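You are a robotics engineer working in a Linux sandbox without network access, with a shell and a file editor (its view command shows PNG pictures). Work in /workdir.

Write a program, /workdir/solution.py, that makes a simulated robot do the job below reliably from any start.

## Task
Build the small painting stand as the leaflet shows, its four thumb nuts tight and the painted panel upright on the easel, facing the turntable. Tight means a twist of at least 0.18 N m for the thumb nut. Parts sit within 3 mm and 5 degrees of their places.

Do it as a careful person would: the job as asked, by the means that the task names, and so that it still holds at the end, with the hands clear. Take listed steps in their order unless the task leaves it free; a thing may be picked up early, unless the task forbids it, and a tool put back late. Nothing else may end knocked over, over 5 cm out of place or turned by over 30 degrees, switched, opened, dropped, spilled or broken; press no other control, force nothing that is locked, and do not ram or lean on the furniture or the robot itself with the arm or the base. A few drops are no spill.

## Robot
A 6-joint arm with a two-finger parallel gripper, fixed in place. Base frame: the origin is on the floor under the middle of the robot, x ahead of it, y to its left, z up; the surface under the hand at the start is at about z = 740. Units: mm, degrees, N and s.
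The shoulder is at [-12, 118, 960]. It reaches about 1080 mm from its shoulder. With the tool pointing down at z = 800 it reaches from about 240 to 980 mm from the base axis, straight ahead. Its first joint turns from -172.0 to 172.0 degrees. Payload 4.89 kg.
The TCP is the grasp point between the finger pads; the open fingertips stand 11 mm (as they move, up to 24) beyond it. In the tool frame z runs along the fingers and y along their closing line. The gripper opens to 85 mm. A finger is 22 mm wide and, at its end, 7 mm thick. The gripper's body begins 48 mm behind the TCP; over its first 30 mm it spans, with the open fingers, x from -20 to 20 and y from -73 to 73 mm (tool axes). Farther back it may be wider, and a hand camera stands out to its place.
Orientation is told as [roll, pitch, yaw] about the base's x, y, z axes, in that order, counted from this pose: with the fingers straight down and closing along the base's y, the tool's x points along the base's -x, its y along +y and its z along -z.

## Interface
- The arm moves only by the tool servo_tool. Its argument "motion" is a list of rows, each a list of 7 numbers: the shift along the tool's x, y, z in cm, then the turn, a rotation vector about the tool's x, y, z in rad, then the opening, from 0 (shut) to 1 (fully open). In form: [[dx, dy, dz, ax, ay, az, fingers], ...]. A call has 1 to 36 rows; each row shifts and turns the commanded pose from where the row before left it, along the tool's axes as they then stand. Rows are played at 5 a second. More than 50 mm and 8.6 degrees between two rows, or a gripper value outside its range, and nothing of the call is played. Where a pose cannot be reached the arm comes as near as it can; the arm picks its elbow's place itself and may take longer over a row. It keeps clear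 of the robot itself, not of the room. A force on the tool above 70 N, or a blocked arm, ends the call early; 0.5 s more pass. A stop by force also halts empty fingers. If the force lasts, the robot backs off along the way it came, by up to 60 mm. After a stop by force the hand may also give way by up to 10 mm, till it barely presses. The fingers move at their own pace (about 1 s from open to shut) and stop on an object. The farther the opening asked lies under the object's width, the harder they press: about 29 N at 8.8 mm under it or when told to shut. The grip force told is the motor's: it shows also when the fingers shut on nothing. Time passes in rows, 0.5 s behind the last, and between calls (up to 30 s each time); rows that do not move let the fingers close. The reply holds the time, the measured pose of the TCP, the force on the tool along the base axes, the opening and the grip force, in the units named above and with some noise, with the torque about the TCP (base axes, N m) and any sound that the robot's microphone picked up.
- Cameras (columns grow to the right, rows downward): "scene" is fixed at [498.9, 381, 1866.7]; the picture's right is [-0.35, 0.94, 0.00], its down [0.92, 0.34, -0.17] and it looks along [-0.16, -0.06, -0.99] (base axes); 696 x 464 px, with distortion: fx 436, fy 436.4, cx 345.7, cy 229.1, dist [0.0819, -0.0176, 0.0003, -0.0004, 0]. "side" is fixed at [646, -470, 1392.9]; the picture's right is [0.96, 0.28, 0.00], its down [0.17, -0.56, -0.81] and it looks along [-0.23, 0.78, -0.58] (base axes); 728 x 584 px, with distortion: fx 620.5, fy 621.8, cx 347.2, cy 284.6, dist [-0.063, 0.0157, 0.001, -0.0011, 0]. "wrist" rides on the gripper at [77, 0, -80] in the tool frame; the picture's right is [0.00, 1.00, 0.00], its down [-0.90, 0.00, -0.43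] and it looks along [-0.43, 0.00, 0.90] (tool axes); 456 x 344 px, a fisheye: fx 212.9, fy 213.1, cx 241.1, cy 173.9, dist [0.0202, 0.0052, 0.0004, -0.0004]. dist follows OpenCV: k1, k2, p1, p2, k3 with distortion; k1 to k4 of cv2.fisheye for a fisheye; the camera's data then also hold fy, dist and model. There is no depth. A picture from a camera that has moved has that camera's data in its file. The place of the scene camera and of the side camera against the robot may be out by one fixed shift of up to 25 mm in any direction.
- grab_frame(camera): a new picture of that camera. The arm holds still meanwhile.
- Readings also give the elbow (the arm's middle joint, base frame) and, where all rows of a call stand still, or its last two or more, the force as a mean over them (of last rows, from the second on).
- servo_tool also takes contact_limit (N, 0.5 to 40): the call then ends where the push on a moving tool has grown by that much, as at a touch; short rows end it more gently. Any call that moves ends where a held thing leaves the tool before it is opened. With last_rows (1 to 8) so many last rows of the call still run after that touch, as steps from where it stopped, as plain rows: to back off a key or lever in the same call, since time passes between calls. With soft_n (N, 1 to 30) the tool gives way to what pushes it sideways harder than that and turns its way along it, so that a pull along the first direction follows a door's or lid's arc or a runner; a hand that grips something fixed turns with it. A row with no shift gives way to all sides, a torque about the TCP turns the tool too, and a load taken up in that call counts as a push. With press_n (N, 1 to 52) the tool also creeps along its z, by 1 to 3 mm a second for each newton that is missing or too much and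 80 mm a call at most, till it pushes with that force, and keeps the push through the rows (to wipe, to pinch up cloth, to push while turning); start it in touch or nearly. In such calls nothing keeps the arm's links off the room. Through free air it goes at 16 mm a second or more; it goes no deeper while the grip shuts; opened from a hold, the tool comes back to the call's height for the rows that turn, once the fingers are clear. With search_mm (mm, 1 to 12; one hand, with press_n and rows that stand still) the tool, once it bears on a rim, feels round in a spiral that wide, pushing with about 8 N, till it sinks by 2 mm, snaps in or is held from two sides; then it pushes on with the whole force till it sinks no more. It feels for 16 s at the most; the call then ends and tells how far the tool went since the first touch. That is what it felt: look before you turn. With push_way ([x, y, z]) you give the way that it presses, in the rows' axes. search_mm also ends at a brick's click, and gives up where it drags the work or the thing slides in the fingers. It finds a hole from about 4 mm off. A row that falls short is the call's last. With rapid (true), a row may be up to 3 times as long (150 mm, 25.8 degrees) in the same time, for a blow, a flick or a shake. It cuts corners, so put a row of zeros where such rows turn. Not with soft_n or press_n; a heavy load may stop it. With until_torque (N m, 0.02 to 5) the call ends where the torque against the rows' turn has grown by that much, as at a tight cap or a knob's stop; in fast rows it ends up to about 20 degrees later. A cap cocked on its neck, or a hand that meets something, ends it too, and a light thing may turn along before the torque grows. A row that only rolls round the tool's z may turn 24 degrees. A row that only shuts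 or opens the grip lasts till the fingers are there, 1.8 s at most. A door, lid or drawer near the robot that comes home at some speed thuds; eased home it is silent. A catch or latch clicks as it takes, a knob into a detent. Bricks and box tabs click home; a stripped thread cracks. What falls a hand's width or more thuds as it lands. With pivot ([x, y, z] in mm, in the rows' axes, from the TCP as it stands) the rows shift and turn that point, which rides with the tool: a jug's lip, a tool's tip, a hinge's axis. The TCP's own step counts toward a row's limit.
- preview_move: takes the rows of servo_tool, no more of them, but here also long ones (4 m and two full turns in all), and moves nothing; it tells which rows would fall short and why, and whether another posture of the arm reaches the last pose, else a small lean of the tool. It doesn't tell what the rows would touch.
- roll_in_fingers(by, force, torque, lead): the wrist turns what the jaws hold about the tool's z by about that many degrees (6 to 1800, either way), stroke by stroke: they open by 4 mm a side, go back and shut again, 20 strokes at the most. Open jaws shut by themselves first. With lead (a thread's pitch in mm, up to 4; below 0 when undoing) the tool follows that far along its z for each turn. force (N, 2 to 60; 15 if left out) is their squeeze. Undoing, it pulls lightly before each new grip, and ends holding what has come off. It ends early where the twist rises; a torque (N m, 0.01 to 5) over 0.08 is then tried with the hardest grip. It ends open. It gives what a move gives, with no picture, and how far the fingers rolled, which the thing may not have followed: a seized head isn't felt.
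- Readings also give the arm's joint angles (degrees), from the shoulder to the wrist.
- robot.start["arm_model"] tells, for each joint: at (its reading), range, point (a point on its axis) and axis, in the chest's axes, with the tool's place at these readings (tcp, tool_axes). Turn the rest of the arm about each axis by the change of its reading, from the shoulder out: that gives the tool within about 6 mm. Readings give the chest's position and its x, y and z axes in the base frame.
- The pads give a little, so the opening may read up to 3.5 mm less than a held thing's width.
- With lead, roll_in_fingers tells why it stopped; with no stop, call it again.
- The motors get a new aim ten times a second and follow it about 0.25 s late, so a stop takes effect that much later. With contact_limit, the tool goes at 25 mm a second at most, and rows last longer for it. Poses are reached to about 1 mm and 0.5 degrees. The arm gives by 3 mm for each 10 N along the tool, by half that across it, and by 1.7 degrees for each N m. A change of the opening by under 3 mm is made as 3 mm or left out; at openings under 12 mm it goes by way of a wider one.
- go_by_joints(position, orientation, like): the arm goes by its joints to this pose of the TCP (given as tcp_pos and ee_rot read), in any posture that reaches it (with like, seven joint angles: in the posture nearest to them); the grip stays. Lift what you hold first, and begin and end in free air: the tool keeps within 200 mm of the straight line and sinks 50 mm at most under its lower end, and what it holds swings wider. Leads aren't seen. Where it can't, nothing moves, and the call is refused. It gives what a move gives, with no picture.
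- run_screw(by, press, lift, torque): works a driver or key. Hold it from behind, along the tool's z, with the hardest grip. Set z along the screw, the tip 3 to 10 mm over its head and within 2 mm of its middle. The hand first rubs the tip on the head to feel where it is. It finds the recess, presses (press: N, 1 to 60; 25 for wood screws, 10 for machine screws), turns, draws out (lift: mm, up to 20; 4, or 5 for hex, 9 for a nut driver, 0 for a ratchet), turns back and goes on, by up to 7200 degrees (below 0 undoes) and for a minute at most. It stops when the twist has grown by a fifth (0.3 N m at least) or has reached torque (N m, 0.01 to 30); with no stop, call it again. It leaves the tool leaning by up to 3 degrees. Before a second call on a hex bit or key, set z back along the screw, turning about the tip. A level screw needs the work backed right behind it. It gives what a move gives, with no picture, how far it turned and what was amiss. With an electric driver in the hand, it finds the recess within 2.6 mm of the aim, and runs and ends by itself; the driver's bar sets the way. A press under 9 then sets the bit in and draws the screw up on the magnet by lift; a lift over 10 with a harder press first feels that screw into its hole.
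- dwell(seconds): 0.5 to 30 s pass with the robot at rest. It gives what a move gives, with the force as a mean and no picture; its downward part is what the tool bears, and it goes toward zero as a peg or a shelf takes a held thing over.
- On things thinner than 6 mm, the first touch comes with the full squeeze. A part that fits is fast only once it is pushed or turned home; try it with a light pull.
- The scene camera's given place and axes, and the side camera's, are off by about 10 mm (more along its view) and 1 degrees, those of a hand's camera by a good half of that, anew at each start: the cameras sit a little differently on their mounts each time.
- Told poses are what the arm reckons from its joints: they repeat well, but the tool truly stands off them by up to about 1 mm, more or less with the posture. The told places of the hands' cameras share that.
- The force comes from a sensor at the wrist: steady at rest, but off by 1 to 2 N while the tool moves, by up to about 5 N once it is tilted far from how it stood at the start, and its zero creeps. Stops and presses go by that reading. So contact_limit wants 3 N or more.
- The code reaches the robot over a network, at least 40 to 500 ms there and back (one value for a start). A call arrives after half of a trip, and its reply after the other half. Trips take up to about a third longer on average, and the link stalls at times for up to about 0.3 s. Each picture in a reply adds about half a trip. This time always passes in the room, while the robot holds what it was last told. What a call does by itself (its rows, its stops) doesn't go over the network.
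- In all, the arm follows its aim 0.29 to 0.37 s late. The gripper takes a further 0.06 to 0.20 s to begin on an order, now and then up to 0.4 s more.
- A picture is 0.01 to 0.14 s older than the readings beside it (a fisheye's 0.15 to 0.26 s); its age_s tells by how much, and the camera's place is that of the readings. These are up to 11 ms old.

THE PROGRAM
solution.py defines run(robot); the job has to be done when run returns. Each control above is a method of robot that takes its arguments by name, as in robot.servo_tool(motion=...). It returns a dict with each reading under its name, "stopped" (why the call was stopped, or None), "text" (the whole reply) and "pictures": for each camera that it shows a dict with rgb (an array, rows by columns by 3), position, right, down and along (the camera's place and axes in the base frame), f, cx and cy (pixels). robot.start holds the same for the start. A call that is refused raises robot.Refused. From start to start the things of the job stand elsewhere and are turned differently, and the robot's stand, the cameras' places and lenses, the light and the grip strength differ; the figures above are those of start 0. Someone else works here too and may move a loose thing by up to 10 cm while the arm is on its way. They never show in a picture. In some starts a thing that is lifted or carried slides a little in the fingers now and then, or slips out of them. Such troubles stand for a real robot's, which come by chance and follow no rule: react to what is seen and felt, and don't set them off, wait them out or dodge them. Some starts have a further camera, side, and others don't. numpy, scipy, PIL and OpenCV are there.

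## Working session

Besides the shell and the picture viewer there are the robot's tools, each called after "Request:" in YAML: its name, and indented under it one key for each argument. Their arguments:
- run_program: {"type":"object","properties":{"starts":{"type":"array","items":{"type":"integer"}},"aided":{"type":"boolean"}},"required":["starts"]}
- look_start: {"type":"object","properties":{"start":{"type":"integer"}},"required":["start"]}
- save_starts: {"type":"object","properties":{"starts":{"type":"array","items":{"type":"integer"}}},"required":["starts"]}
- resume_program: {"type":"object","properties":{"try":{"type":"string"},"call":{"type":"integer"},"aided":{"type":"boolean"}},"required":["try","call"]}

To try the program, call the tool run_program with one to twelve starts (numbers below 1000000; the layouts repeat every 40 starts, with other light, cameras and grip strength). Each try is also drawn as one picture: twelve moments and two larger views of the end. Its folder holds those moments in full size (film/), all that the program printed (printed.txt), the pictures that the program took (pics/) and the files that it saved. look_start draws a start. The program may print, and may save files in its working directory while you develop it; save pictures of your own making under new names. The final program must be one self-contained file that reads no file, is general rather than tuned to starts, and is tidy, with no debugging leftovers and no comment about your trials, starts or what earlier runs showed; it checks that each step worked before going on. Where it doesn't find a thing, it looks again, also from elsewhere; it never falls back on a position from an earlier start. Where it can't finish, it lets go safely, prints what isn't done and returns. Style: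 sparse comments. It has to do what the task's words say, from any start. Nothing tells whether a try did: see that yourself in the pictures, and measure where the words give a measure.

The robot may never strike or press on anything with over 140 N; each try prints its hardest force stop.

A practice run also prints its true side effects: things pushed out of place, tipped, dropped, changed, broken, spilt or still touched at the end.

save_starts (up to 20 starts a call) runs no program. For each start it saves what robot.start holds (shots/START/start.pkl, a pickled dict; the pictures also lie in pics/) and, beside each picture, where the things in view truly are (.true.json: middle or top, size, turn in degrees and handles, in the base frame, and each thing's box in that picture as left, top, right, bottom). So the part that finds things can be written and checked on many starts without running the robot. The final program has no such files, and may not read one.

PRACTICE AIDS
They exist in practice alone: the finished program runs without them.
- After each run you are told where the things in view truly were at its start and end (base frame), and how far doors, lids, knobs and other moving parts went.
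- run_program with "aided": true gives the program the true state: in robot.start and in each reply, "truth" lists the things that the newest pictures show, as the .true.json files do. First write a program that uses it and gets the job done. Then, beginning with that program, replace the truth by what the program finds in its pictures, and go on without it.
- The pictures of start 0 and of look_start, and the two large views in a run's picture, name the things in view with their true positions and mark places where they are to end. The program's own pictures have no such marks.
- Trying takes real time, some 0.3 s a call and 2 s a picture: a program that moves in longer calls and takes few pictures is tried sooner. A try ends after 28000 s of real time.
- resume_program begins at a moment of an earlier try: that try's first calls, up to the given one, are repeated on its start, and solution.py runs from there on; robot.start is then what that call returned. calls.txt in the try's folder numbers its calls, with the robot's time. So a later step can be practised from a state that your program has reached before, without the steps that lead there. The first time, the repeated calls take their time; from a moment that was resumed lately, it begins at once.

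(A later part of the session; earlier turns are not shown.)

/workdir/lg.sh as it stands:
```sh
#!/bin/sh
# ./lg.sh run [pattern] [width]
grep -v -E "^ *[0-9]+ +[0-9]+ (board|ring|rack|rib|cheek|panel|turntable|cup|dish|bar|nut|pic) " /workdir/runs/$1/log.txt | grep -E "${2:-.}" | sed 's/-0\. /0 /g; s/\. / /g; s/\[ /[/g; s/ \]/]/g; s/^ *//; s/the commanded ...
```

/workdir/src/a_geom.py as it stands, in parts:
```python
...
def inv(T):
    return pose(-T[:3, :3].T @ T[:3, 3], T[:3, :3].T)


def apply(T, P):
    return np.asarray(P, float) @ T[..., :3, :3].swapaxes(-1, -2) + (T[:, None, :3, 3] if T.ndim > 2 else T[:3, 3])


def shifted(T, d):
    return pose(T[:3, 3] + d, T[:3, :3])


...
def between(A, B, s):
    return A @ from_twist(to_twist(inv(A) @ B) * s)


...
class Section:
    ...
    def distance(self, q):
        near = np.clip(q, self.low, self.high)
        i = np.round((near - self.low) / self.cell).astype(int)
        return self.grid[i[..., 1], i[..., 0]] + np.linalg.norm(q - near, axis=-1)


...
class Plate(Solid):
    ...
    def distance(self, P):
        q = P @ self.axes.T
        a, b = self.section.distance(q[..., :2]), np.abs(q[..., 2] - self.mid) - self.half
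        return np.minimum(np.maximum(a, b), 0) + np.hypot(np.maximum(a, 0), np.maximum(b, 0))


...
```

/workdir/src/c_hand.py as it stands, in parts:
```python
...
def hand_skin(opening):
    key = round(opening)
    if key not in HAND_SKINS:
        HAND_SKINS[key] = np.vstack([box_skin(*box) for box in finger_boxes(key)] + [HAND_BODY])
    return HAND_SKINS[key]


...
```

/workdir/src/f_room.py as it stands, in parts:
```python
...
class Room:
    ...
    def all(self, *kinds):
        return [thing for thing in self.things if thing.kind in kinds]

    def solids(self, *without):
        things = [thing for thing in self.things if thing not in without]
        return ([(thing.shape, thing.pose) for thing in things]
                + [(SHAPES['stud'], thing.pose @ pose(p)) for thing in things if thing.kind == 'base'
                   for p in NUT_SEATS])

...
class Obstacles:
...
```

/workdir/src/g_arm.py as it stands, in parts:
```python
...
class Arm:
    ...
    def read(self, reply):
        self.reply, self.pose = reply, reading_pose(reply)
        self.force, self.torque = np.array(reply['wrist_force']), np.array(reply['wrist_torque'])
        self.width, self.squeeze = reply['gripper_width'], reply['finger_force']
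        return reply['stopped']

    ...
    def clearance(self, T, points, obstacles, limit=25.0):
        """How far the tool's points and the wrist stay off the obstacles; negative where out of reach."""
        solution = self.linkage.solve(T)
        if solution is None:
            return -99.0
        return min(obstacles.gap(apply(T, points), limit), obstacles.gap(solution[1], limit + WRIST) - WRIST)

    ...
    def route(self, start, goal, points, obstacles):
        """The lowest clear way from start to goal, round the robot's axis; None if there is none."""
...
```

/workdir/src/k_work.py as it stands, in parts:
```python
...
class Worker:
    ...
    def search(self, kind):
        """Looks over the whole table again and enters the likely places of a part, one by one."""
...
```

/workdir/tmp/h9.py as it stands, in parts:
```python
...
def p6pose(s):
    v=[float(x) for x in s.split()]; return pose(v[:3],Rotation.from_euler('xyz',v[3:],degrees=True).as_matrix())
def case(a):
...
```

```bash
cd /workdir && ./lg.sh 028_start57 "" 250 | awk '/STEP 15/{f=1} f' | head -75
```

```text
615  1366 STEP 15 turntable cpu 170.74
621  1382 inspect turntable <[522.3 396.8 771.8 180 0 1.2] d[0 -0.2 0 0 0 0] e0.70 c0.42 s0.52 n240>
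623  1394 inspect turntable <[522.1 396.9 771.8 -180 0 1.2] d[0.2 0.4 0 0 0 0] e0.72 c0.39 s0.51 n359>
626  1417 pick <[521.6 396.4 771.5 180 0 123.9] d[-0.6 -0.5 -0.2 0 0 0] e0.59 c0.38 s0.48 n119> 8.11 [0 -6.6 -4.2 0 -20 -90] [516.6 393.2 776 180 20 -146.1] False [469.9 -450.6 766.9 -90 0 90]
631  1426 grip 52.80 26.00 [-1.3 -0.6 1.3] [0.2 0.3 0.4 0.1 0.1 -0.1]
635  1436 hold <[470.6 -450.3 784.8 -89.6 0.1 90.1] d[-1.3 0 0 0 0.4 0] e0.64 c0.32 s0.48 n85> <[469.6 -450.4 783.6 -89.7 0.1 90] d[-2 -0.1 1.4 0 0.3 0] e0.70 c0.34 s0.52 n84> [-0.1 2.4 0.6 0.3 0 0]
636  1438 entry False 3.84 [0.3 -3.8 -0.6 0.2 -0.2 0.1] [-2.8 -2.4 -2.5]
637  1440 down True -0.56 [0.2 0.6 -0.7 0.2 -0.2 0.1] [-2.1 -1.9 -1.5] [0.1 0.3 -0.2]
645  1453 inspect turntable <[494 -455.2 759.8 180 0 0.2] d[-0.2 -0.2 -0.1 0 0 0] e0.94 c0.36 s0.61 n238>
649  1464 inspect turntable <[493.9 -455.2 759.9 180 0 0.9] d[-0.1 -0.2 -0.1 0 0 0] e0.92 c0.29 s0.56 n238>
651  1472 inspect turntable <[493.7 -455.2 759.8 -180 0 1.1] d[-0.1 0.1 -0.1 0 0 0] e0.87 c0.31 s0.55 n357>
654  1486 pick <[493.7 -456.1 759.3 -179.9 0 12.7] d[-0.1 -0.8 -0.5 0.1 0 0] e0.89 c0.38 s0.64 n120> 8.25 [0 -6.6 -4.2 0 -20 -90] [492.3 -448.7 764 -180 20 102.7] False [469.9 -450.6 766.9 -90 0 90]
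659  1496 grip 53.30 25.90 [-2 -2.8 4.2] [0.1 -0.6 -0.3 0 -0.2 -0.1]
663  1503 hold <[469.8 -450.6 784.8 -89.5 0 89.9] d[-0.6 0 0 0 0.4 0] e0.91 c0.28 s0.59 n87> <[469 -450.7 783.6 -89.5 0 89.8] d[2.4 -0.1 -0.2 0 0.4 0] e0.95 c0.35 s0.65 n86> [-0.1 1.8 0.7 0.4 0 0]
664  1505 entry False 3.82 [-0.1 -3.8 0.4 0.2 0 0] [-3.2 -1.5 -2.2]
665  1507 down True -1.08 [0 1.1 0 0.2 0 0] [-2.3 -1.8 -0.9] [0.1 0.1 -0.2]
673  1520 inspect turntable <[427.3 -449.6 759.9 180 0 0.7] d[0 -0.1 0 0 0 0] e0.97 c0.39 s0.64 n238>
677  1530 inspect turntable <[427.4 -449.7 759.8 180 0 1] d[-0.2 -0.3 -0.1 0 0 0] e0.88 c0.29 s0.54 n238>
679  1538 inspect turntable <[427.2 -449.6 759.8 -180 0 1.3] d[-0.2 0.1 -0.2 0 0 0] e0.86 c0.32 s0.55 n357>
682  1551 pick <[427.7 -450.1 759.3 -179.9 0 40.3] d[0.4 -0.5 -0.5 0 0 0] e0.97 c0.25 s0.61 n120> 8.19 [0 -6.6 -4.2 0 -20 -90] [423 -444.6 764 -180 20 130.3] False [469.9 -450.6 766.9 -90 0 90]
687  1560 grip 54.00 25.40 [-1.8 -1.8 3.5] [0.2 0.1 -0.7 0.1 -0.1 -0.2]
691  1567 hold <[469.8 -450.6 785.2 -89.6 -0.1 90.1] d[-0.6 -0.1 0 0 0.4 0] e0.94 c0.29 s0.62 n87> <[469.3 -450.7 784.5 -89.6 0 90] d[2.6 -0.1 -0.6 -0.1 0.4 0] e0.96 c0.33 s0.64 n87> [-0.2 1.4 0.3 0.4 0.1 0]
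692  1570 entry False 4.06 [0.1 -4.1 -0.2 0.1 -0.1 -0.1] [-2.5 -0.9 -2.3]
693  1572 down True -1.44 [-0.2 1.4 -0.1 0.2 -0.2 0] [-3.1 -2 -1.3] [0.1 0.1 -0.3]
701  1584 inspect turntable <[425.6 -452 759.9 180 0 0.4] d[0 0 -0.1 0 0 0] e0.98 c0.38 s0.64 n236>
705  1593 inspect turntable <[425.9 -452.2 759.8 180 0 0.4] d[-0.1 -0.3 -0.1 0 0 0] e0.89 c0.30 s0.56 n238>
707  1601 inspect turntable <[425.6 -452.2 759.8 -180 0 0.7] d[-0.2 0.2 -0.1 0 0 0] e0.89 c0.32 s0.57 n357>
710  1617 pick <[426 -452.9 759.2 -179.9 0 42.6] d[0.4 -0.7 -0.6 0 0 0] e0.97 c0.31 s0.64 n119> 8.15 [0 -6.6 -4.2 0 -20 -90] [421.1 -447.3 764.1 -180 20 132.6] False [469.9 -450.6 766.9 -90 0 90]
715  1626 grip 53.30 25.00 [-1.7 -1 4.7] [-0.2 -0.1 -0.8 -0.1 -0.1 0.1]
719  1633 hold <[470.1 -450.7 785.7 -89.7 0.2 89.9] d[-0.8 0 0 0 0.4 0] e0.95 c0.31 s0.63 n87> <[469.7 -450.8 785.1 -89.6 0.2 90] d[-1.2 -0.1 0.6 0 0.5 0] e0.95 c0.35 s0.65 n86> [-0.1 1.4 0.2 0.5 0 0]
720  1635 entry False 4.44 [-0.1 -4.5 -0.4 0.1 0 0.1] [-1.3 -1.9 -2.4]
721  1637 down True -1.26 [-0.3 1.2 -0.7 0.1 0 0.1] [-1.5 -2.1 -0.8] [0.1 0.1 -0.3]
729  1649 inspect turntable <[432.5 -450.7 759.9 180 0 0.3] d[0.1 -0.1 0 0 0 0] e0.96 c0.42 s0.65 n232>
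733  1660 inspect turntable <[432.6 -450.8 759.8 180 0 0.6] d[-0.2 -0.3 -0.1 0 0 0] e0.92 c0.29 s0.56 n238>
735  1668 inspect turntable <[432.4 -450.7 759.8 180 0 0.7] d[-0.2 0 -0.1 0 0 0] e0.90 c0.31 s0.57 n357>
738  1683 pick <[432.6 -451.4 759.3 -179.9 0 46.6] d[0.2 -0.6 -0.5 0 0 0] e0.97 c0.29 s0.63 n120> 8.18 [0 -6.6 -4.2 0 -20 -90] [427.5 -446.2 764 -180 20 136.6] False [469.9 -450.6 766.9 -90 0 90]
743  1692 grip 54.00 25.60 [-2 -1.2 5.9] [-0.1 -0.3 -0.6 0.1 -0.3 0.1]
747  1700 hold <[470.4 -450.6 784.3 -89.6 0 90.2] d[-1 -0.1 0 0 0.4 0] e0.94 c0.30 s0.62 n87> <[469.9 -450.7 783.6 -89.7 0 90.1] d[2.3 -0.1 -0.7 0 0.3 0] e0.96 c0.33 s0.64 n87> [-0.2 1.7 0.2 0.3 0.1 0]
748  1702 entry False 3.51 [-0.1 -3.5 -0.1 0.1 -0.3 0] [-2.9 -1.6 -1.3]
749  1704 down True -1.09 [-0.3 1.1 -0.1 0.1 -0.3 0] [-2.2 -1.9 -0.8] [0.1 0.1 -0.2]
757  1716 inspect turntable <[425.9 -451.1 759.9 180 0 0.6] d[0 0 0 0 0 0.] e0.97 c0.40 s0.65 n236>
761  1731 inspect turntable <[426.2 -450.8 759.9 180 0 0.1] d[0.3 0 -0.1 0 0 0] e0.90 c0.25 s0.53 n238>
763  1739 inspect turntable <[426 -450.8 759.8 180 0 0.3] d[0.2 0 -0.1 0 0 0] e0.90 c0.30 s0.56 n357>
763  1739 TROUBLE Trouble('no grip suits it')
769  1755 inspect turntable <[425.9 -451.3 759.8 -180 0 0.1] d[-0.3 0.2 -0.1 0 0 0] e0.92 c0.35 s0.60 n238>
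771  1764 inspect turntable <[426.2 -451.3 759.8 180 0 0.4] d[-0.1 0 -0.2 0 0 0] e0.92 c0.31 s0.58 n357>
774  1783 pick <[426.2 -451.6 759.2 -179.9 0 38.3] d[0.1 -0.3 -0.5 0 0 0] e0.95 c0.28 s0.62 n121> 8.20 [0 -6.6 -4.2 0 -20 -90] [422 -446.1 764 -180 20 128.3] False [469.9 -450.6 766.9 -90 0 90]
779  1792 grip 53.50 26.00 [-1.7 -1.1 3.3] [0.3 -0.7 0 -0.2 0 -0.2]
783  1799 hold <[469.7 -450.5 785.1 -89.6 -0.2 90] d[-0.8 -0.1 0 0 0.4 0] e0.93 c0.28 s0.60 n86> <[468.9 -450.6 783.9 -89.7 -0.2 90] d[2.1 -0.2 -0.2 0 0.3 0] e0.95 c0.34 s0.65 n86> [-0.2 2 0.6 0.3 0 0]
784  1801 entry False 3.97 [0.2 -4 0.2 0.1 0 -0.2] [-2.4 -2 -2.8]
785  1803 down True -0.73 [0.1 0.7 0 0.1 0 -0.2] [-2.6 -1.8 -0.5] [0.1 0.1 -0.2]
793  1815 inspect turntable <[427.9 -450.6 759.9 180 0 0.3] d[0 -0.1 0 0 0 0] e0.96 c0.42 s0.65 n234>
797  1825 inspect turntable <[428 -450.3 759.9 180 0 0.3] d[-0.1 -0.2 0 0 0 0] e0.92 c0.27 s0.56 n238>
799  1834 inspect turntable <[427.8 -450.4 759.8 180 0 0.6] d[-0.2 0 -0.1 0 0 0] e0.90 c0.31 s0.56 n357>
802  1850 pick <[428.2 -451 759.4 -179.9 0 49] d[0.3 -0.6 -0.5 0 0 0] e0.94 c0.27 s0.61 n121> 8.15 [0 -6.6 -4.2 0 -20 -90] [422.8 -446 764.1 -180 20 139] False [469.9 -450.6 766.9 -90 0 90]
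807  1859 grip 53.50 25.90 [-1 -0.9 3] [0.2 0.2 -0.2 0.3 -0.1 0.1]
811  1866 hold <[469.7 -450.7 784.2 -89.3 0 90] d[-1 -0.1 0 0 0.4 0] e0.93 c0.30 s0.61 n87> <[469.1 -450.8 783.5 -89.3 0 89.9] d[-1.5 -0.1 0.8 -0.1 0.5 0.1] e0.95 c0.34 s0.65 n85> [-0.1 1.8 0.2 0.5 0.1 0]
812  1868 entry False 3.72 [0.1 -3.7 0.6 -0.2 -0.1 0.1] [-1.6 -1.7 -2.9]
813  1870 down True -0.88 [0.3 0.9 0.5 -0.2 -0.1 0.1] [-2.1 -1.3 -1.1] [0.1 0.2 -0.2]
821  1882 inspect turntable <[424.9 -458 759.9 180 0 0.3] d[0 -0.1 0 0 0 0] e0.97 c0.39 s0.64 n231>
825  1892 inspect turntable <[424.9 -458.1 759.9 180 0 0.3] d[-0.2 -0.1 -0.1 0 0 0] e0.93 c0.27 s0.56 n238>
827  1900 inspect turntable <[424.7 -458.2 759.8 -180 0 0.7] d[-0.1 0 -0.1 0 0 0] e0.91 c0.33 s0.58 n357>
830  1918 pick <[425 -458.7 759.3 -179.9 0 50.2] d[0.3 -0.5 -0.6 0 0 0] e0.93 c0.30 s0.61 n119> 8.17 [0 -6.6 -4.2 0 -20 -90] [419.6 -453.9 764.1 -180 20 140.2] False [469.9 -450.6 766.9 -90 0 90]
835  1927 grip 53.50 25.30 [-1.4 -1.4 4.4] [0.2 0.5 -0.2 0.1 0 0]
839  1934 hold <[470.1 -450.4 785.3 -89.6 0.1 89.8] d[-0.8 0 0 0 0.4 0] e0.95 c0.30 s0.62 n87> <[469.7 -450.4 784.7 -89.6 0.1 89.7] d[-1.2 -0.1 0.6 0 0.5 0] e0.95 c0.35 s0.65 n86> [-0.1 1.4 0.2 0.5 0 0]
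840  1936 entry False 3.46 [0.3 -3.5 -0.3 0.1 0.1 0.1] [-2.2 -1.5 -2.6]
841  1938 down True -0.84 [0.3 0.8 -0.2 0.1 0.1 0.1] [-2.5 -1.1 -0.8] [0.1 0.1 -0.1]
849  1950 inspect turntable <[425.4 -456.3 759.9 180 0 0.2] d[0.1 0 -0.1 0 0 0] e0.95 c0.40 s0.63 n231>
853  1960 inspect turntable <[425.8 -456.8 759.8 180 0 0.2] d[-0.1 -0.2 -0.1 0 0 0] e0.89 c0.30 s0.56 n238>
855  1969 inspect turntable <[425.6 -456.7 759.8 -180 0 0.4] d[-0.1 0.1 -0.1 0 0 0] e0.87 c0.32 s0.56 n357>
858  1985 pick <[426 -457.2 759.2 -179.9 0 44.7] d[0.4 -0.5 -0.6 0 0 0] e0.96 c0.30 s0.63 n120> 8.18 [0 -6.6 -4.2 0 -20 -90] [420.9 -452 764 -180 20 134.7] False [469.9 -450.6 766.9 -90 0 90]
863  1994 grip 53.50 25.50 [-1.2 -1.1 3.4] [0.4 0.4 -0.2 0 -0.1 0.1]
867  2002 hold <[470.3 -450.6 785.7 -89.5 0 90.1] d[-0.8 0 0 0 0.4 0] e0.94 c0.29 s0.62 n87> <[469.9 -450.7 785.2 -89.4 0 90] d[-1.2 -0.1 0.6 0 0.5 0] e0.95 c0.33 s0.64 n86> [-0.1 1.4 0.1 0.5 0 0]
868  2004 entry False 3.96 [0.1 -4 -0.4 0.2 -0.1 0] [-2 -2.2 -1.6]
869  2006 down True -1.34 [0 1.3 -0.8 0.3 -0.1 0] [-1.3 -2.2 -0.7] [0.1 0.2 -0.3]
```

```bash
cd /workdir && ./lg.sh 028_start70 "" 230 | awk '/STEP 11/{f=1} f' | grep -v -E "stand deck|pic" | head -120
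```

```text
826  2179 STEP 11 bar cpu 201.59
832  2192 inspect bar <[579.2 186.3 750.2 0 0 131.5] d[-0.3 -0.2 -0.1 0 0 0] e0.84 c0.82 s0.82 n189>
840  2224 grip 5.90 34.70 [0.8 1.9 -2.1] [0.1 -0.1 0.4 -0.1 -0.1 0]
844  2231 hold <[350.4 274.3 851.9 0 0.1 134.5] d[0.3 0 0 0 0 0] e0.96 c0.72 s0.84 n65> <[350.2 274.4 849.9 0.1 -2.3 134.5] d[-0.4 0 -2 0 2.5 -0.1] e0.97 c0.75 s0.86 n65> [0.6 0 -2 0 -2.5 0.1]
845  2233 entry False 23.57 [0.3 0.1 23.6 0.1 0.1 -0.2] [1 2 -1.6]
846  2238 down True -0.93 [0.2 0.1 -0.9 0.1 0.2 -0.2] [1.1 1.7 -1.2] [-0.2 0.1 0]
849  2241 check bar <[351.5 274.3 812.1 0.2 -0.7 134.9] d[0.2 -0.3 -0.8 0.3 0.7 -0.1] e0.99 c0.92 s0.96 n131> [-0.1 0 -0.9 0.1 0.2 -0.1]
849  2241 STEP 12 bar cpu 219.02
855  2252 inspect bar <[577 393.8 739.9 0 0 139.2] d[-0.1 0 -0.1 0 0 0] e0.80 c0.69 s0.74 n275>
863  2270 grip 5.90 35.00 [1.3 1.8 -1.2] [0.4 0.1 -0.9 0 0 -0.2]
867  2276 hold <[363.9 288.6 924.9 0 0.3 -44.8] d[0.8 0 0 0 0 0.1] e0.91 c0.68 s0.80 n65> <[363.6 289 924.8 0.1 2.1 -44.8] d[0.8 0.1 0.1 -0.1 1.9 0] e0.96 c0.68 s0.82 n65> [-1.4 0.1 -0.1 0.1 1.9 0]
868  2279 entry False 25.07 [-0.7 0 25.1 0 0.2 0.2] [1.4 1.8 -1.9]
869  2283 down True -0.33 [-0.1 0.5 -0.3 0 -0.1 0.2] [0.8 1.7 -0.3] [-0.3 0.1 0]
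872  2286 check bar <[365.2 286.9 884.5 0.8 -0.2 135] d[0.8 -0.5 -0.4 -0.5 0.7 0.1] e0.97 c0.90 s0.93 n134> [0.2 -0.5 -0.3 0 -0.1 -179.8]
872  2286 STEP 13 cup cpu 224.15
878  2298 inspect cup <[281.9 702.8 739.8 0 0 -0.3] d[-0.2 0 -0.2 0 0 0] e0.68 c0.62 s0.65 n259>
886  2317 grip 49.10 35.50 [1.4 1 -1.7] [-0.6 0.2 -0.3 0 -0.1 0.1]
890  2324 hold <[362.3 449 809.8 0.1 0.2 134.9] d[0.1 0 0 0 -0.1 0] e0.87 c0.39 s0.63 n72> <[362.4 449 809.7 0.1 0.2 134.9] d[0.1 0 0 0 -0.1 0] e0.88 c0.39 s0.63 n72> [-0.1 0 -0.1 -0.1 0 0]
891  2326 entry False 30.50 [-0.3 0.4 30.5 0.2 0.2 0.2] [1.6 1.4 -1.6]
892  2331 down True -0.40 [0.1 -0.2 -0.4 0.2 0.1 0.2] [1.1 1.4 -1.2] [-0.2 0.1 0]
895  2335 check cup <[363.3 449.7 763.6 -0.1 0.1 134.6] d[0.5 0.2 -1.3 0 -0.1 0] e0.81 c0.83 s0.82 n72> [0.1 -0.1 -0.4 0.2 0.1 0.3]
895  2335 STEP 14 dish cpu 230.08
901  2345 inspect dish <[191.1 649.1 751.9 0 0 1] d[-0.1 -0.2 -0.1 0 0 0] e0.94 c0.64 s0.79 n178>
909  2362 grip 50.80 34.70 [0.9 1.6 -2.1] [0.2 -0.6 -0.6 0.1 0.1 0]
913  2368 hold <[309.5 389.2 810 0.2 -0.2 149.7] d[0.1 -0.1 0 0 0.2 0] e0.81 c0.33 s0.57 n58> <[309.7 389.6 809.3 0.2 -0.2 149.7] d[-0.4 -0.1 0.6 -0.1 0.1 0] e0.79 c0.36 s0.58 n59> [0 -0.3 -0.7 0.1 -0.1 0]
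914  2371 entry False 10.30 [0.2 0.2 10.3 -0.1 0.2 -0.1] [1 1.7 -2.1]
915  2374 down True -0.50 [0.2 0.2 -0.5 -0.1 0.2 -0.1] [1.2 1.8 -0.8] [-0.3 0.1 0]
918  2377 check dish <[310.7 389.4 782.8 0.2 -0.4 134.6] d[0.7 0.4 -2.1 0.2 0.4 0] e0.89 c0.67 s0.78 n57> [0.3 0.2 -0.5 -0.1 0.2 15]
918  2377 STEP 15 turntable cpu 234.08
924  2390 inspect turntable <[75.4 584.9 742.7 0 0 0] d[0 0 0 0 0 0.] e1.00 c0.78 s0.73 n122>
932  2409 grip 52.90 35.10 [1.2 1.5 -2.2] [0.1 -0.2 -0.2 0 0 -0.1]
936  2417 hold <[458.2 380.1 803.2 0.2 0.2 134.9] d[-0.7 -0.1 0 0 0.2 0] e0.98 c0.75 s0.87 n61> <[458.6 380.4 802.4 0.1 0.3 134.9] d[-1.2 -0.2 0.9 0 0.1 0] e1.00 c0.81 s0.90 n61> [-0.2 -1.1 -0.9 0.1 0 0]
937  2419 entry False 11.72 [-0.1 -0.1 11.7 0.1 0.2 0] [1.1 1.1 -1.9]
938  2422 down True -1.38 [-0.1 -0.4 -1.4 0.1 0.1 0] [1 1.1 -1.4] [-0.1 0.1 0]
941  2425 check turntable <[457 379.7 775.9 0.2 0.2 134.8] d[0.1 -0.1 -1 -0.3 0 0] e1.00 c0.82 s0.91 n63> [-0.1 -0.4 -1.4 0.1 0.1 0.1]
941  2425 STEP 16 panel cpu 242.39
947  2438 inspect panel <[647 246.4 744 5.3 0.1 -48.3] d[0 0 0 0 0 -0.] e0.88 c0.42 s0.85 n378>
947  2438 paint [647 246.4 744 5.3 0.1 -48.3] 9.91
947  2438 paint [635.1 235.3 921.2 174.7 -0.1 131.7] -20.43
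947  2438 paint [647 246.4 744 -5.3 -0.1 131.7] -0.04
947  2438 paint [635.1 235.3 921.2 -174.7 0.1 -48.3] -1.77
955  2470 grip 4.10 32.50 [1.2 1.6 -1.6] [-0.2 0.6 0.2 0.1 0 -0.1]
960  2483 entry False 22.21 [-0.5 0.8 22.2 0.1 0.1 -0.2] [1.4 1.5 -1.9]
961  2487 down True -1.22 [-0.9 0.2 -1.2 0.1 0.2 -0.2] [0.9 1.8 -0.8] [-0.2 0.1 0]
964  2491 check panel <[388.5 310.9 794.1 -11.4 -1.2 135.2] d[-0.3 -3.6 -1 0.4 1.2 0.2] e0.41 c0.32 s0.37 n245> [-0.8 0.3 -1.2 0.1 0.2 -0.2]
968  2503 check panel <[390.8 312.6 794.4 -12.4 0.2 135] d[-0.5 -1.4 -1 0.1 -0.4 0] e0.73 c0.12 s0.43 n491> [-0.8 0.3 -1.2 0.1 0.2 -0.2]
968  2503 STEP 17 review cpu 262.30
974  2520 check cheek <[338.3 329.2 784.3 0.4 0.3 135.1] d[0.2 0.5 -0.6 -0.5 0.1 0.2] e0.58 c0.30 s0.44 n106> [0 0 0 0 0 0.]
974  2520 check cheek <[405.6 260.6 784.6 0.8 -0.2 134.9] d[0.4 -0.2 -0.3 -0.4 0.7 0] e0.75 c0.45 s0.60 n142> [0 0 0 0 0 0.]
974  2520 check bar <[351.7 274.6 812.9 -0.1 0.1 134.9] d[0.1 -0.1 0.1 0 -0.1 0] e0.94 c0.64 s0.79 n31> [0 0 0 0 0 0.]
974  2520 check bar <[364.5 287.7 884.9 0 0 134.9] d[0 0 0 0 0 0.] e0.00 c0.00 s0.00 n0> [0 0 0 0 0 0.]
974  2520 check cup <[362.5 450.1 763 0.2 -1.1 134.7] d[0.3 0.4 -1.9 0.6 0.9 0] e0.89 c0.77 s0.83 n202> [0 0 0 0 0 0.]
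974  2520 check dish <[310.1 388.7 783.3 -1.1 0.2 134.7] d[-0.1 -0.3 -1.5 0.7 -0.9 0] e0.73 c0.67 s0.70 n147> [0 0 0 0 0 0.]
974  2520 check turntable <[457.2 379.8 775.3 -0.2 -0.2 134.9] d[0.3 -0.1 -1.5 0.3 0 0] e1.00 c0.90 s0.95 n169> [0 0 0 0 0 0.]
974  2520 check panel <[390.8 313 794.3 -12.5 0 134.9] d[-0.4 -1.2 -1.1 0.3 -0.3 -0.1] e0.87 c-0.06 s0.41 n544> [0 0 0 0 0 0.]
974  2520 STEP 18 end cpu 265.29
```

View /workdir/runs/028_start101/film.png

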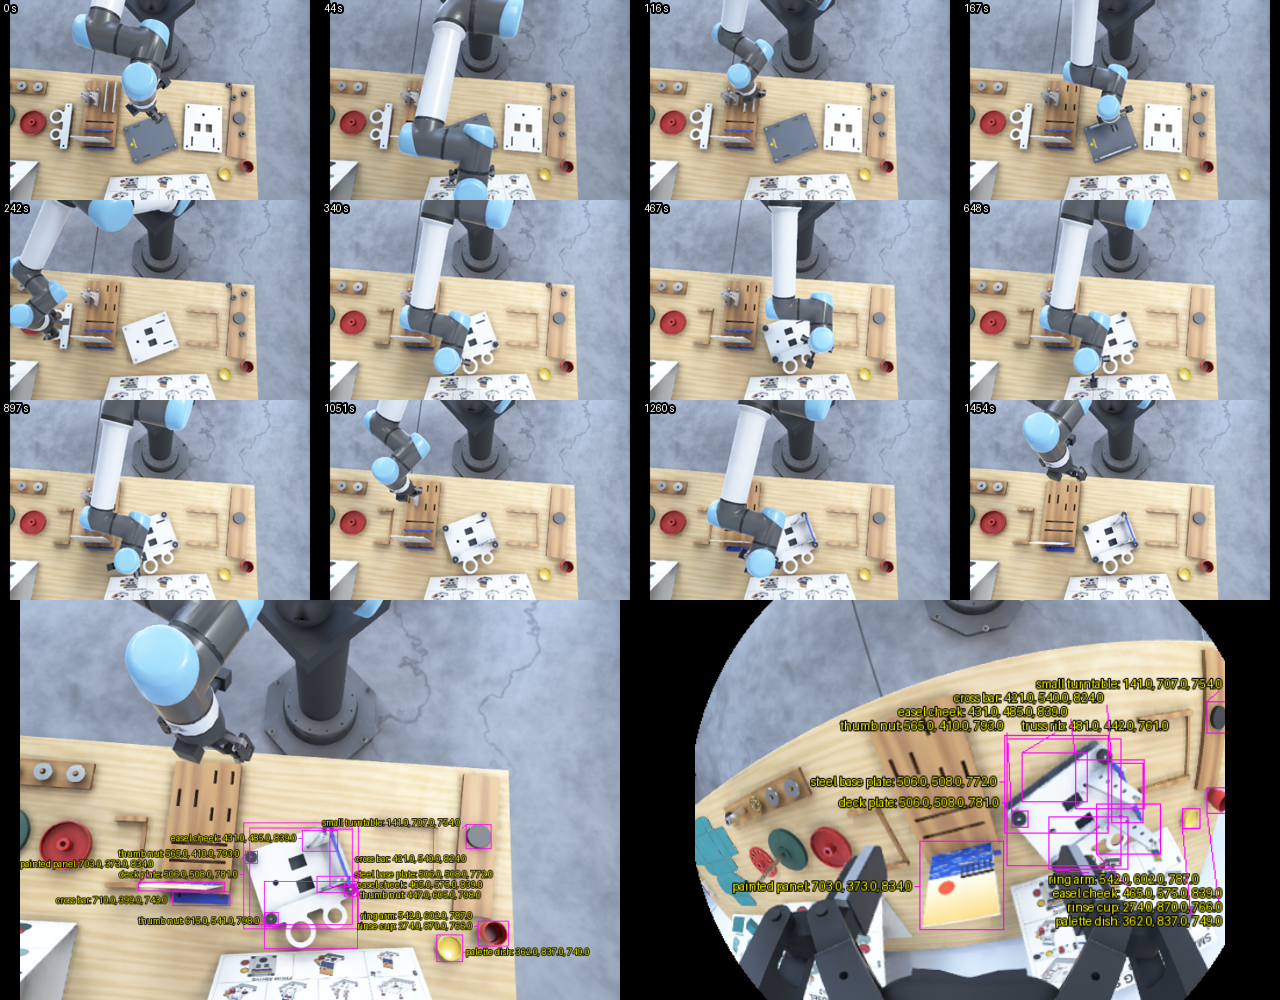

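```bash
cd /workdir && sed -n '553,572p' runs/028_start101/calls.txt | cut -c1-420; ls runs/028_start101/film
```

```text
553 1190.5 s servo_tool
554 1190.6 s grab_frame
555 1202.7 s servo_tool
556 1206.6 s servo_tool
557 1208.5 s servo_tool
558 1211.3 s servo_tool
559 1212.6 s servo_tool
560 1215.2 s servo_tool
561 1216.3 s servo_tool
562 1219.4 s servo_tool
563 1220.5 s go_by_joints
564 1222.6 s servo_tool
565 1224.5 s servo_tool
566 1224.5 s grab_frame
567 1227.8 s servo_tool
568 1227.9 s grab_frame
569 1259.8 s servo_tool
570 1267.6 s servo_tool
571 1268.9 s servo_tool
572 1270.8 s servo_tool
00_0s.png
01_44s.png
02_116s.png
03_167s.png
04_242s.png
05_340s.png
06_467s.png
07_648s.png
08_897s.png
09_1051s.png
10_1260s.png
11_1454s.png
```

```bash
cd /workdir && grep -E "^ *(56[6-9]|57[0-9]) " runs/028_start101/log.txt | cut -c1-200; cat > tmp/r1.py <<'E'
import sys; sys.argv=['x']
exec(open('/workdir/tmp/h9.py').read())
arm,room,th,step=case('028_start101:568')
L=open('/workdir/runs/028_start101/log.txt').read()
A=p6pose(re.search(r'^568 +\d+ pic \[([^\]]*)\]',L,re.M)[1]); G=shifted(p6pose('717.8 408 770.2 150 0 -43.9'),40*Z)
ob=Obstacles(room.solids(),room.table); skin=hand_skin(0)
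print(P6_(room.all('panel')[0].pose),P6_(room.all('rack')[0].pose))
path=[A]+arm.route(A,G,skin,ob)
for a,b in zip(path,path[1:]):
    out=[]
    for s in (0.25,0.5,0.75,1):
        T=between(a,b,s); P=apply(T,skin)
        g=[(t.shape.distance(apply(inv(t.pose),P)).min(),t.kind,apply(inv(T),P[t.shape.distance(apply(inv(t.pose),P)).argmin()])) for t in room.things]
        out.append(min(g,key=lambda v:v[0]))
    m=min(out,key=lambda v:v[0]); print(P6_(b).round(0),round(m[0],1),m[1],m[2].round(0),round(arm.clearance(b,skin,ob),1))
E
python3 tmp/r1.py; cp runs/028_start101/film/10_1260s.png tmp/a.png
```

```text
566  1224 pic [730.1 436.6 854.5 180. 16.4 60. ]
568  1228 pic [662.4 474.3 902.2 179.9 16.6 120.1]
568  1228 inspect bar <[701.9 391.4 742.8 90. 0. 136.1] d[ 0.1 0.3 -0.2 0. -0. -0.2] e0.88 c0.73 s0.79 n293>
568  1228 drag [717.8 408. 770.2 150. 0. -43.9] [-21.6 20.8 0. ]
570  1268 TROUBLE Trouble('the hand met something on its way')
576  1282 pic [ 731.7 438.9 846.5 -179.9 16.3 60.1]
578  1285 pic [ 664.1 475.8 893.4 -179.8 16.4 119.9]
578  1285 inspect bar <[702. 391.4 742.9 90. -0. 136.1] d[ 0.1 0.3 -0.1 0. -0. -0. ] e0.89 c0.71 s0.78 n293>
578  1285 drag [718. 408. 770.3 150. 0. -43.9] [-21.6 20.8 0. ]
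[698.01 367.42 744.8    2.96  -0.03 -43.76] [606.61 272.03 758.02  -0.    -0.03 -43.74]
[662. 474. 932. 180.  17. 120.] 46.4 panel [-17. -23. -14.] 25.0
[662. 474. 962. 180.  17. 120.] 49.9 panel [-11. -14.  16.] 25.0
[662. 474. 962. 180.  17. 120.] 56.4 panel [-11. -14.  16.] 25.0
[ 665.  472.  962. -177.   16.  128.] 55.3 panel [-11. -13.  16.] 25.0
[ 667.  469.  962. -173.   15.  137.] 55.0 panel [-9. -8. 24.] 25.0
[ 669.  467.  962. -170.   13.  145.] 54.7 panel [-3. -8. 24.] 25.0
[ 672.  464.  962. -168.   11.  153.] 53.4 panel [ 3. -7. 24.] 25.0
[ 674.  462.  962. -166.    8.  160.] 51.0 panel [ 9. -7. 24.] 25.0
[ 676.  459.  962. -164.    5.  168.] 48.6 panel [ 8. -8. 24.] 25.0
[ 679.  456.  962. -163.    2.  175.] 47.1 panel [ 9. -8. 24.] 25.0
[ 681.  454.  962. -163.   -2. -177.] 45.8 panel [ 8. -8. 24.] 25.0
[ 683.  451.  962. -163.   -5. -170.] 45.2 panel [ 8. -8. 24.] 25.0
[ 685.  449.  962. -164.   -8. -163.] 45.0 panel [ 8. -8. 24.] 25.0
[ 688.  446.  962. -165.  -12. -155.] 44.9 panel [ 8. -7. 24.] 25.0
[ 690.  443.  962. -167.  -15. -147.] 44.9 panel [ 8. -8. 24.] 25.0
[ 692.  441.  962. -170.  -17. -139.] 44.7 panel [ 8.  7. 24.] 25.0
[ 694.  438.  962. -173.  -20. -131.] 43.5 panel [ 8.  8. 24.] 25.0
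[ 696.  435.  962. -177.  -21. -123.] 42.5 panel [ 9.  8. 24.] 25.0
[ 699.  433.  962.  179.  -22. -114.] 41.6 panel [ 8.  7. 24.] 25.0
[ 701.  430.  962.  175.  -22. -106.] 41.0 panel [ 8.  8. 24.] 25.0
[703. 427. 962. 170. -22. -97.] 40.4 panel [ 8.  8. 24.] 25.0
[705. 425. 962. 166. -20. -88.] 40.0 panel [ 9.  8. 24.] 25.0
[707. 422. 962. 162. -18. -80.] 39.7 panel [ 9.  8. 24.] 25.0
[696. 411. 962. 159. -16. -72.] 29.0 panel [ 9.  8. 24.] 25.0
[699. 409. 962. 156. -12. -65.] 28.9 panel [ 9.  8. 24.] 25.0
[701. 406. 962. 153.  -9. -58.] 28.8 panel [ 9.  8. 24.] 25.0
[690. 396. 962. 151.  -4. -51.] 21.2 panel [-9.  0. 24.] 21.2
[692. 393. 962. 150.   0. -44.] 21.0 panel [ 8. -0. 24.] 21.0
[692. 393. 962. 150.   0. -44.] 21.0 panel [ 9. -0. 24.] 21.0
[705. 401. 924. 150.   0. -44.] 10.6 panel [ 9.  7. 24.] 15.7
[705. 401. 886. 150.   0. -44.] 13.8 panel [11. 13. 16.] 13.8
[718. 408. 848. 150.   0. -44.] 16.9 panel [11. 14. 16.] 24.3
[718. 408. 810. 150.   0. -44.] 22.1 panel [ 19.  62. -55.] 22.1
```

```bash
cd /workdir && ./lg.sh 028_start70 "" 215 | awk '/STEP 10/{f=1} /STEP 11/{f=0} f' | grep -v -E "^[0-9]+ +[0-9]+ (pic|probe)" | awk 'NR<62 || NR>108'; ./lg.sh 028_start70 "" 215 | grep -E "^(15[0-9]|16[0-9]|17[0-5]) "
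```

```text
538  1254 STEP 10 cheek cpu 131.92
544  1265 inspect cheek <[536 68.2 758.1 -0.1 0 -49.6] d[0 0 0 0 0 -0.] e0.83 c0.81 s0.86 n358>
553  1288 grip 5.90 34.70 [0.5 0.5 -1.9] [-0.2 -0.1 -0.3 0 0.2 -0.1]
556  1292 TROUBLE Slipped('it slipped out of the fingers')
564  1306 inspect cheek <[559.9 60.9 758.8 179.8 90 151.1] d[-0.3 0.3 0.3 0 0 0.4] e0.84 c0.76 s0.78 n372>
568  1325 inspect cheek <[560.1 61.4 759.5 172.7 90 143.7] d[-0.3 0.1 0.5 0 0 -0.1] e0.77 c0.69 s0.71 n398>
572  1332 inspect cheek <[559.9 61.9 759.4 156.5 90 127.2] d[-0.4 0.1 0.6 0 0 -0.2] e0.83 c0.70 s0.75 n420>
580  1350 grip 32.70 36.20 [1.3 1 -1.5] [0.4 0.3 0.2 0.3 0.1 0.1]
585  1360 entry False 16.84 [-0.7 -0.9 16.8 -0.1 0.1 0] [-1.4 1.2 -2.6]
586  1362 down True 10.94 [-0.3 -0.2 11 0.1 -0.1 0] [-0.5 1.1 -1.2] [-0.4 -0.4 0]
587  1364 push {}  10.64 [-0.1 -0.3 10.9 0.2 -0.6 -0.2] [-1.4 1.2 8.1]
593  1391 push {'search_mm': 3} : [1.2, 1.8, 0.3] -0.86 [-0.6 2.5 -0.6 0.3 -0.7 -1] [-6.1 -0.6 3.6]
601  1408 inspect cheek <[537.1 68.9 757.4 -0.2 0 -49] d[-2.6 2.7 0 -4.4 -3 1.7] e0.78 c0.80 s0.80 n312>
609  1427 grip 5.90 34.50 [0.4 0.4 -1.3] [-0.1 0 -0.2 -0.1 -0.2 -0.1]
613  1436 stand deck <[415.1 337.6 785.1 0 0 134.8] d[-0.5 -0.8 0.2 0 0 -0.1] e0.83 c0.77 s0.80 n218>
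614  1439 entry False 16.10 [-0.1 -1 16.2 -0.5 0.2 0.2] [2 1.9 -1.1]
615  1441 down True 13.30 [-0.1 -0.9 13.3 -0.1 0.1 0.1] [1.1 1.2 -0.5] [-0.1 0.1 0]
616  1443 push {}  13.10 [-0.3 -1 13.1 0 0 0.1] [-0.1 1.2 8.9]
622  1468 push {'search_mm': 3} : [-1.8, 0.8, 0.1] 13.40 [0.3 -0.2 13.4 -0.2 0.6 0.8] [2 1.8 7.2]
623  1485 push {'search_mm': 3} : [-2.3, 0.6, 0.3] 13.60 [2.6 0.6 13.7 -0.4 0.5 -0.1] [3.7 1.5 5.3]
629  1497 stand deck <[416 338.8 784.2 0 0 135] d[0.9 1.2 -0.7 0 0 0.1] e0.96 c0.85 s0.91 n593>
631  1504 stand deck <[415.3 338 785.1 0 0 134.8] d[-0.7 -0.8 0.2 0 0 -0.1] e0.89 c0.79 s0.84 n218>
632  1506 entry False 16.60 [0.3 0.3 16.6 0.1 0 0.4] [0.3 1 -1.3]
633  1508 down True 13.20 [0.1 0 13.2 0.2 0 0.4] [0.4 0.4 0] [-0.1 0.1 0]
634  1510 push {}  13.00 [-0.1 -0.4 13 0.2 0.1 0.4] [0.9 1 6.9]
640  1536 push {'search_mm': 4} : [-0.1, 0.0, 0.0] 13.00 [-1 -0.8 13 -0.2 0.3 0.5] [1.8 1.5 5]
641  1553 push {'search_mm': 4} : [-0.3, -0.3, 0.1] 13.00 [-1 -0.8 13.1 -0.4 0.3 0.1] [2.5 1.9 3.2]
647  1565 stand deck <[416 338.8 784.2 0 0 135] d[0.7 0.9 -0.6 0 0 0.1] e0.96 c0.85 s0.91 n594>
649  1572 stand deck <[415.5 337.9 784.8 0 0 134.7] d[-0.6 -0.9 0 0 0 -0.2] e0.85 c0.79 s0.82 n217>
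650  1575 entry False 16.90 [0.3 -0.3 16.9 -0.1 0 0.3] [1.2 0.9 -1.1]
651  1576 down True 13.30 [0.4 -0.6 13.3 0 -0.1 0.3] [0.2 1.2 -0.6] [-0.2 -0.1 0]
652  1578 push {}  13.30 [0.1 -0.5 13.3 0.1 -0.1 0.3] [-1.3 0.5 6.9]
658  1604 push {'search_mm': 4} : [1.0, -0.4, 0.1] 13.10 [-1.3 -1.7 13.2 -0.3 -0.2 0.3] [2.7 2.1 5.6]
659  1621 push {'search_mm': 4} : [-2.0, -1.0, 0.4] 13.40 [-1.1 0.1 13.5 -0.4 0 0.7] [2.8 2.2 6.9]
665  1634 stand deck <[415.9 338.6 784.3 0 0 135] d[0.4 0.7 -0.6 0 0 0.2] e0.97 c0.85 s0.91 n595>
667  1640 stand deck <[415.5 338 785.1 0 0 134.6] d[-0.4 -0.7 0.2 0 0 -0.4] e0.86 c0.79 s0.82 n217>
668  1643 entry False 15.60 [0.6 0 15.6 0.1 0 0.3] [1.3 0.9 -1.1]
669  1645 down True 13.40 [0.4 0.1 13.4 0.2 -0.2 0.3] [0.6 1.2 -0.3] [-0.3 0.1 0]
670  1647 push {}  13.10 [0.3 -0.4 13.1 0.3 -0.2 0.3] [0.2 1.2 9.6]
676  1672 push {'search_mm': 6} : [-1.1, -4.7, 0.7] 13.80 [-2.4 1.2 14 -1.1 -0.2 0.2] [4.2 5.4 8.7]
677  1689 push {'search_mm': 6} : [2.7, 2.4, -1.0] 12.80 [-2.4 0.7 12.8 0.3 -0.4 0.3] [-0.2 2 5.6]
678  1691 TROUBLE Trouble('it does not go in')
682  1702 entry False 17.06 [-0.7 0 17.1 0 0.2 0.2] [0 0.8 -1.5]
683  1704 down True 13.56 [-0.4 -0.1 13.6 0 0.1 0.2] [0.6 0.6 -0.7] [-0.1 0 0]
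684  1706 push {}  13.36 [0.1 0.2 13.3 0.1 0.2 0.2] [-1.5 -0.1 8.6]
690  1731 push {'search_mm': 3} : [0.5, 1.5, -0.2] 13.07 [-0.4 1.4 13.1 -0.3 -0.1 0.9] [-2.6 -2.1 5.7]
691  1748 push {'search_mm': 3} : [-1.6, 0.8, -0.7] 12.67 [-0.4 2.1 12.6 0.3 -0.7 3] [0.1 -1.3 7.2]
701  1766 inspect cheek <[538 69.6 757.8 -0.2 -0.1 -47.4] d[0 0 -0.2 0 0 0] e0.77 c0.76 s0.76 n337>
705  1776 inspect cheek <[537.8 69.7 757.7 -0.2 0 -47.5] d[-1.3 1.5 -0.1 -1.4 -1.2 -0.1] e0.81 c0.79 s0.82 n336>
713  1795 grip 5.90 34.80 [0.5 0.8 -1.6] [0.3 0.3 0.5 0.1 -0.2 0]
717  1804 stand deck <[415.4 337.8 785.3 0 0 134.6] d[-0.3 -0.5 0.4 0 0 -0.2] e0.86 c0.78 s0.82 n216>
718  1807 entry False 16.24 [0 -0.7 16.3 -0.2 0 -0.2] [1.3 1.4 -1.4]
719  1808 down True 14.74 [-0.1 -0.7 14.8 -0.1 0 -0.2] [0.1 1.4 -0.4] [-0.2 0.1 0]
720  1810 push {}  14.64 [-0.2 -0.7 14.6 0 0 -0.2] [-0.8 0.6 9.5]
726  1836 push {'search_mm': 3} : [-0.8, 1.4, -0.4] 14.34 [0.8 -0.4 14.3 0.2 0 -0.7] [-0.5 -0.6 7.5]
727  1853 push {'search_mm': 3} : [1.6, 0.8, -0.1] 14.14 [0.5 -1.8 14.1 0.4 -0.1 -0.4] [-2.5 -1.4 6.5]
733  1866 stand deck <[416.1 338.6 784.3 0 0 135] d[0.5 0.6 -0.5 0 0 0.3] e0.96 c0.85 s0.90 n599>
735  1873 stand deck <[415.3 337.9 785.2 0 0 134.7] d[-0.7 -0.7 0.4 0 0 -0.3] e0.85 c0.79 s0.82 n215>
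736  1875 entry False 16.54 [0.8 -0.6 16.6 -0.4 0.1 0.4] [1.6 1.2 -0.7]
737  1877 down True 14.04 [0 -0.8 14 0 0 -0.1] [1.8 1.7 -0.6] [-0.1 0 0]
738  1879 push {}  14.04 [0 -0.6 14.1 -0.1 0 -0.1] [2.4 2.7 6.8]
154   343 inspect nut <[181.3 723.9 751.8 0 0 -0.1] d[0.1 -0.2 -0.2 0 0 0] e0.96 c0.43 s0.69 n207>
157   353 pick <[181.4 723.9 751.6 0 0 164.9] d[0.1 0 -0.2 0 0 0] e1.00 c0.49 s0.74 n102> 0.51 [0 0 28.3 180 0 90] [181.3 723.9 780.1 -180 0 -105.1] False [429.9 453.1 796.9 0 0 135.1]
162   362 grip 0.00 29.60 [-0.5 -0.3 0.2] [0.1 -0.3 -0.2 -0.2 -0.2 -0.1]
164   366 TROUBLE Trouble('the grip missed it')
171   382 inspect nut <[-13 508.3 751.8 0 0 0.4] d[0.1 -0.1 -0.2 0 0 0] e0.99 c0.43 s0.71 n207>
174   389 pick <[-13.1 508.1 751.7 0 0 -179.6] d[-0.1 -0.2 -0.1 0 0 0] e0.98 c0.47 s0.73 n107> 0.48 [0 0 28.3 180 0 90] [-13 508.3 780.1 -180 0 -89.6] False [429.9 453.1 796.9 0 0 135.1]
```

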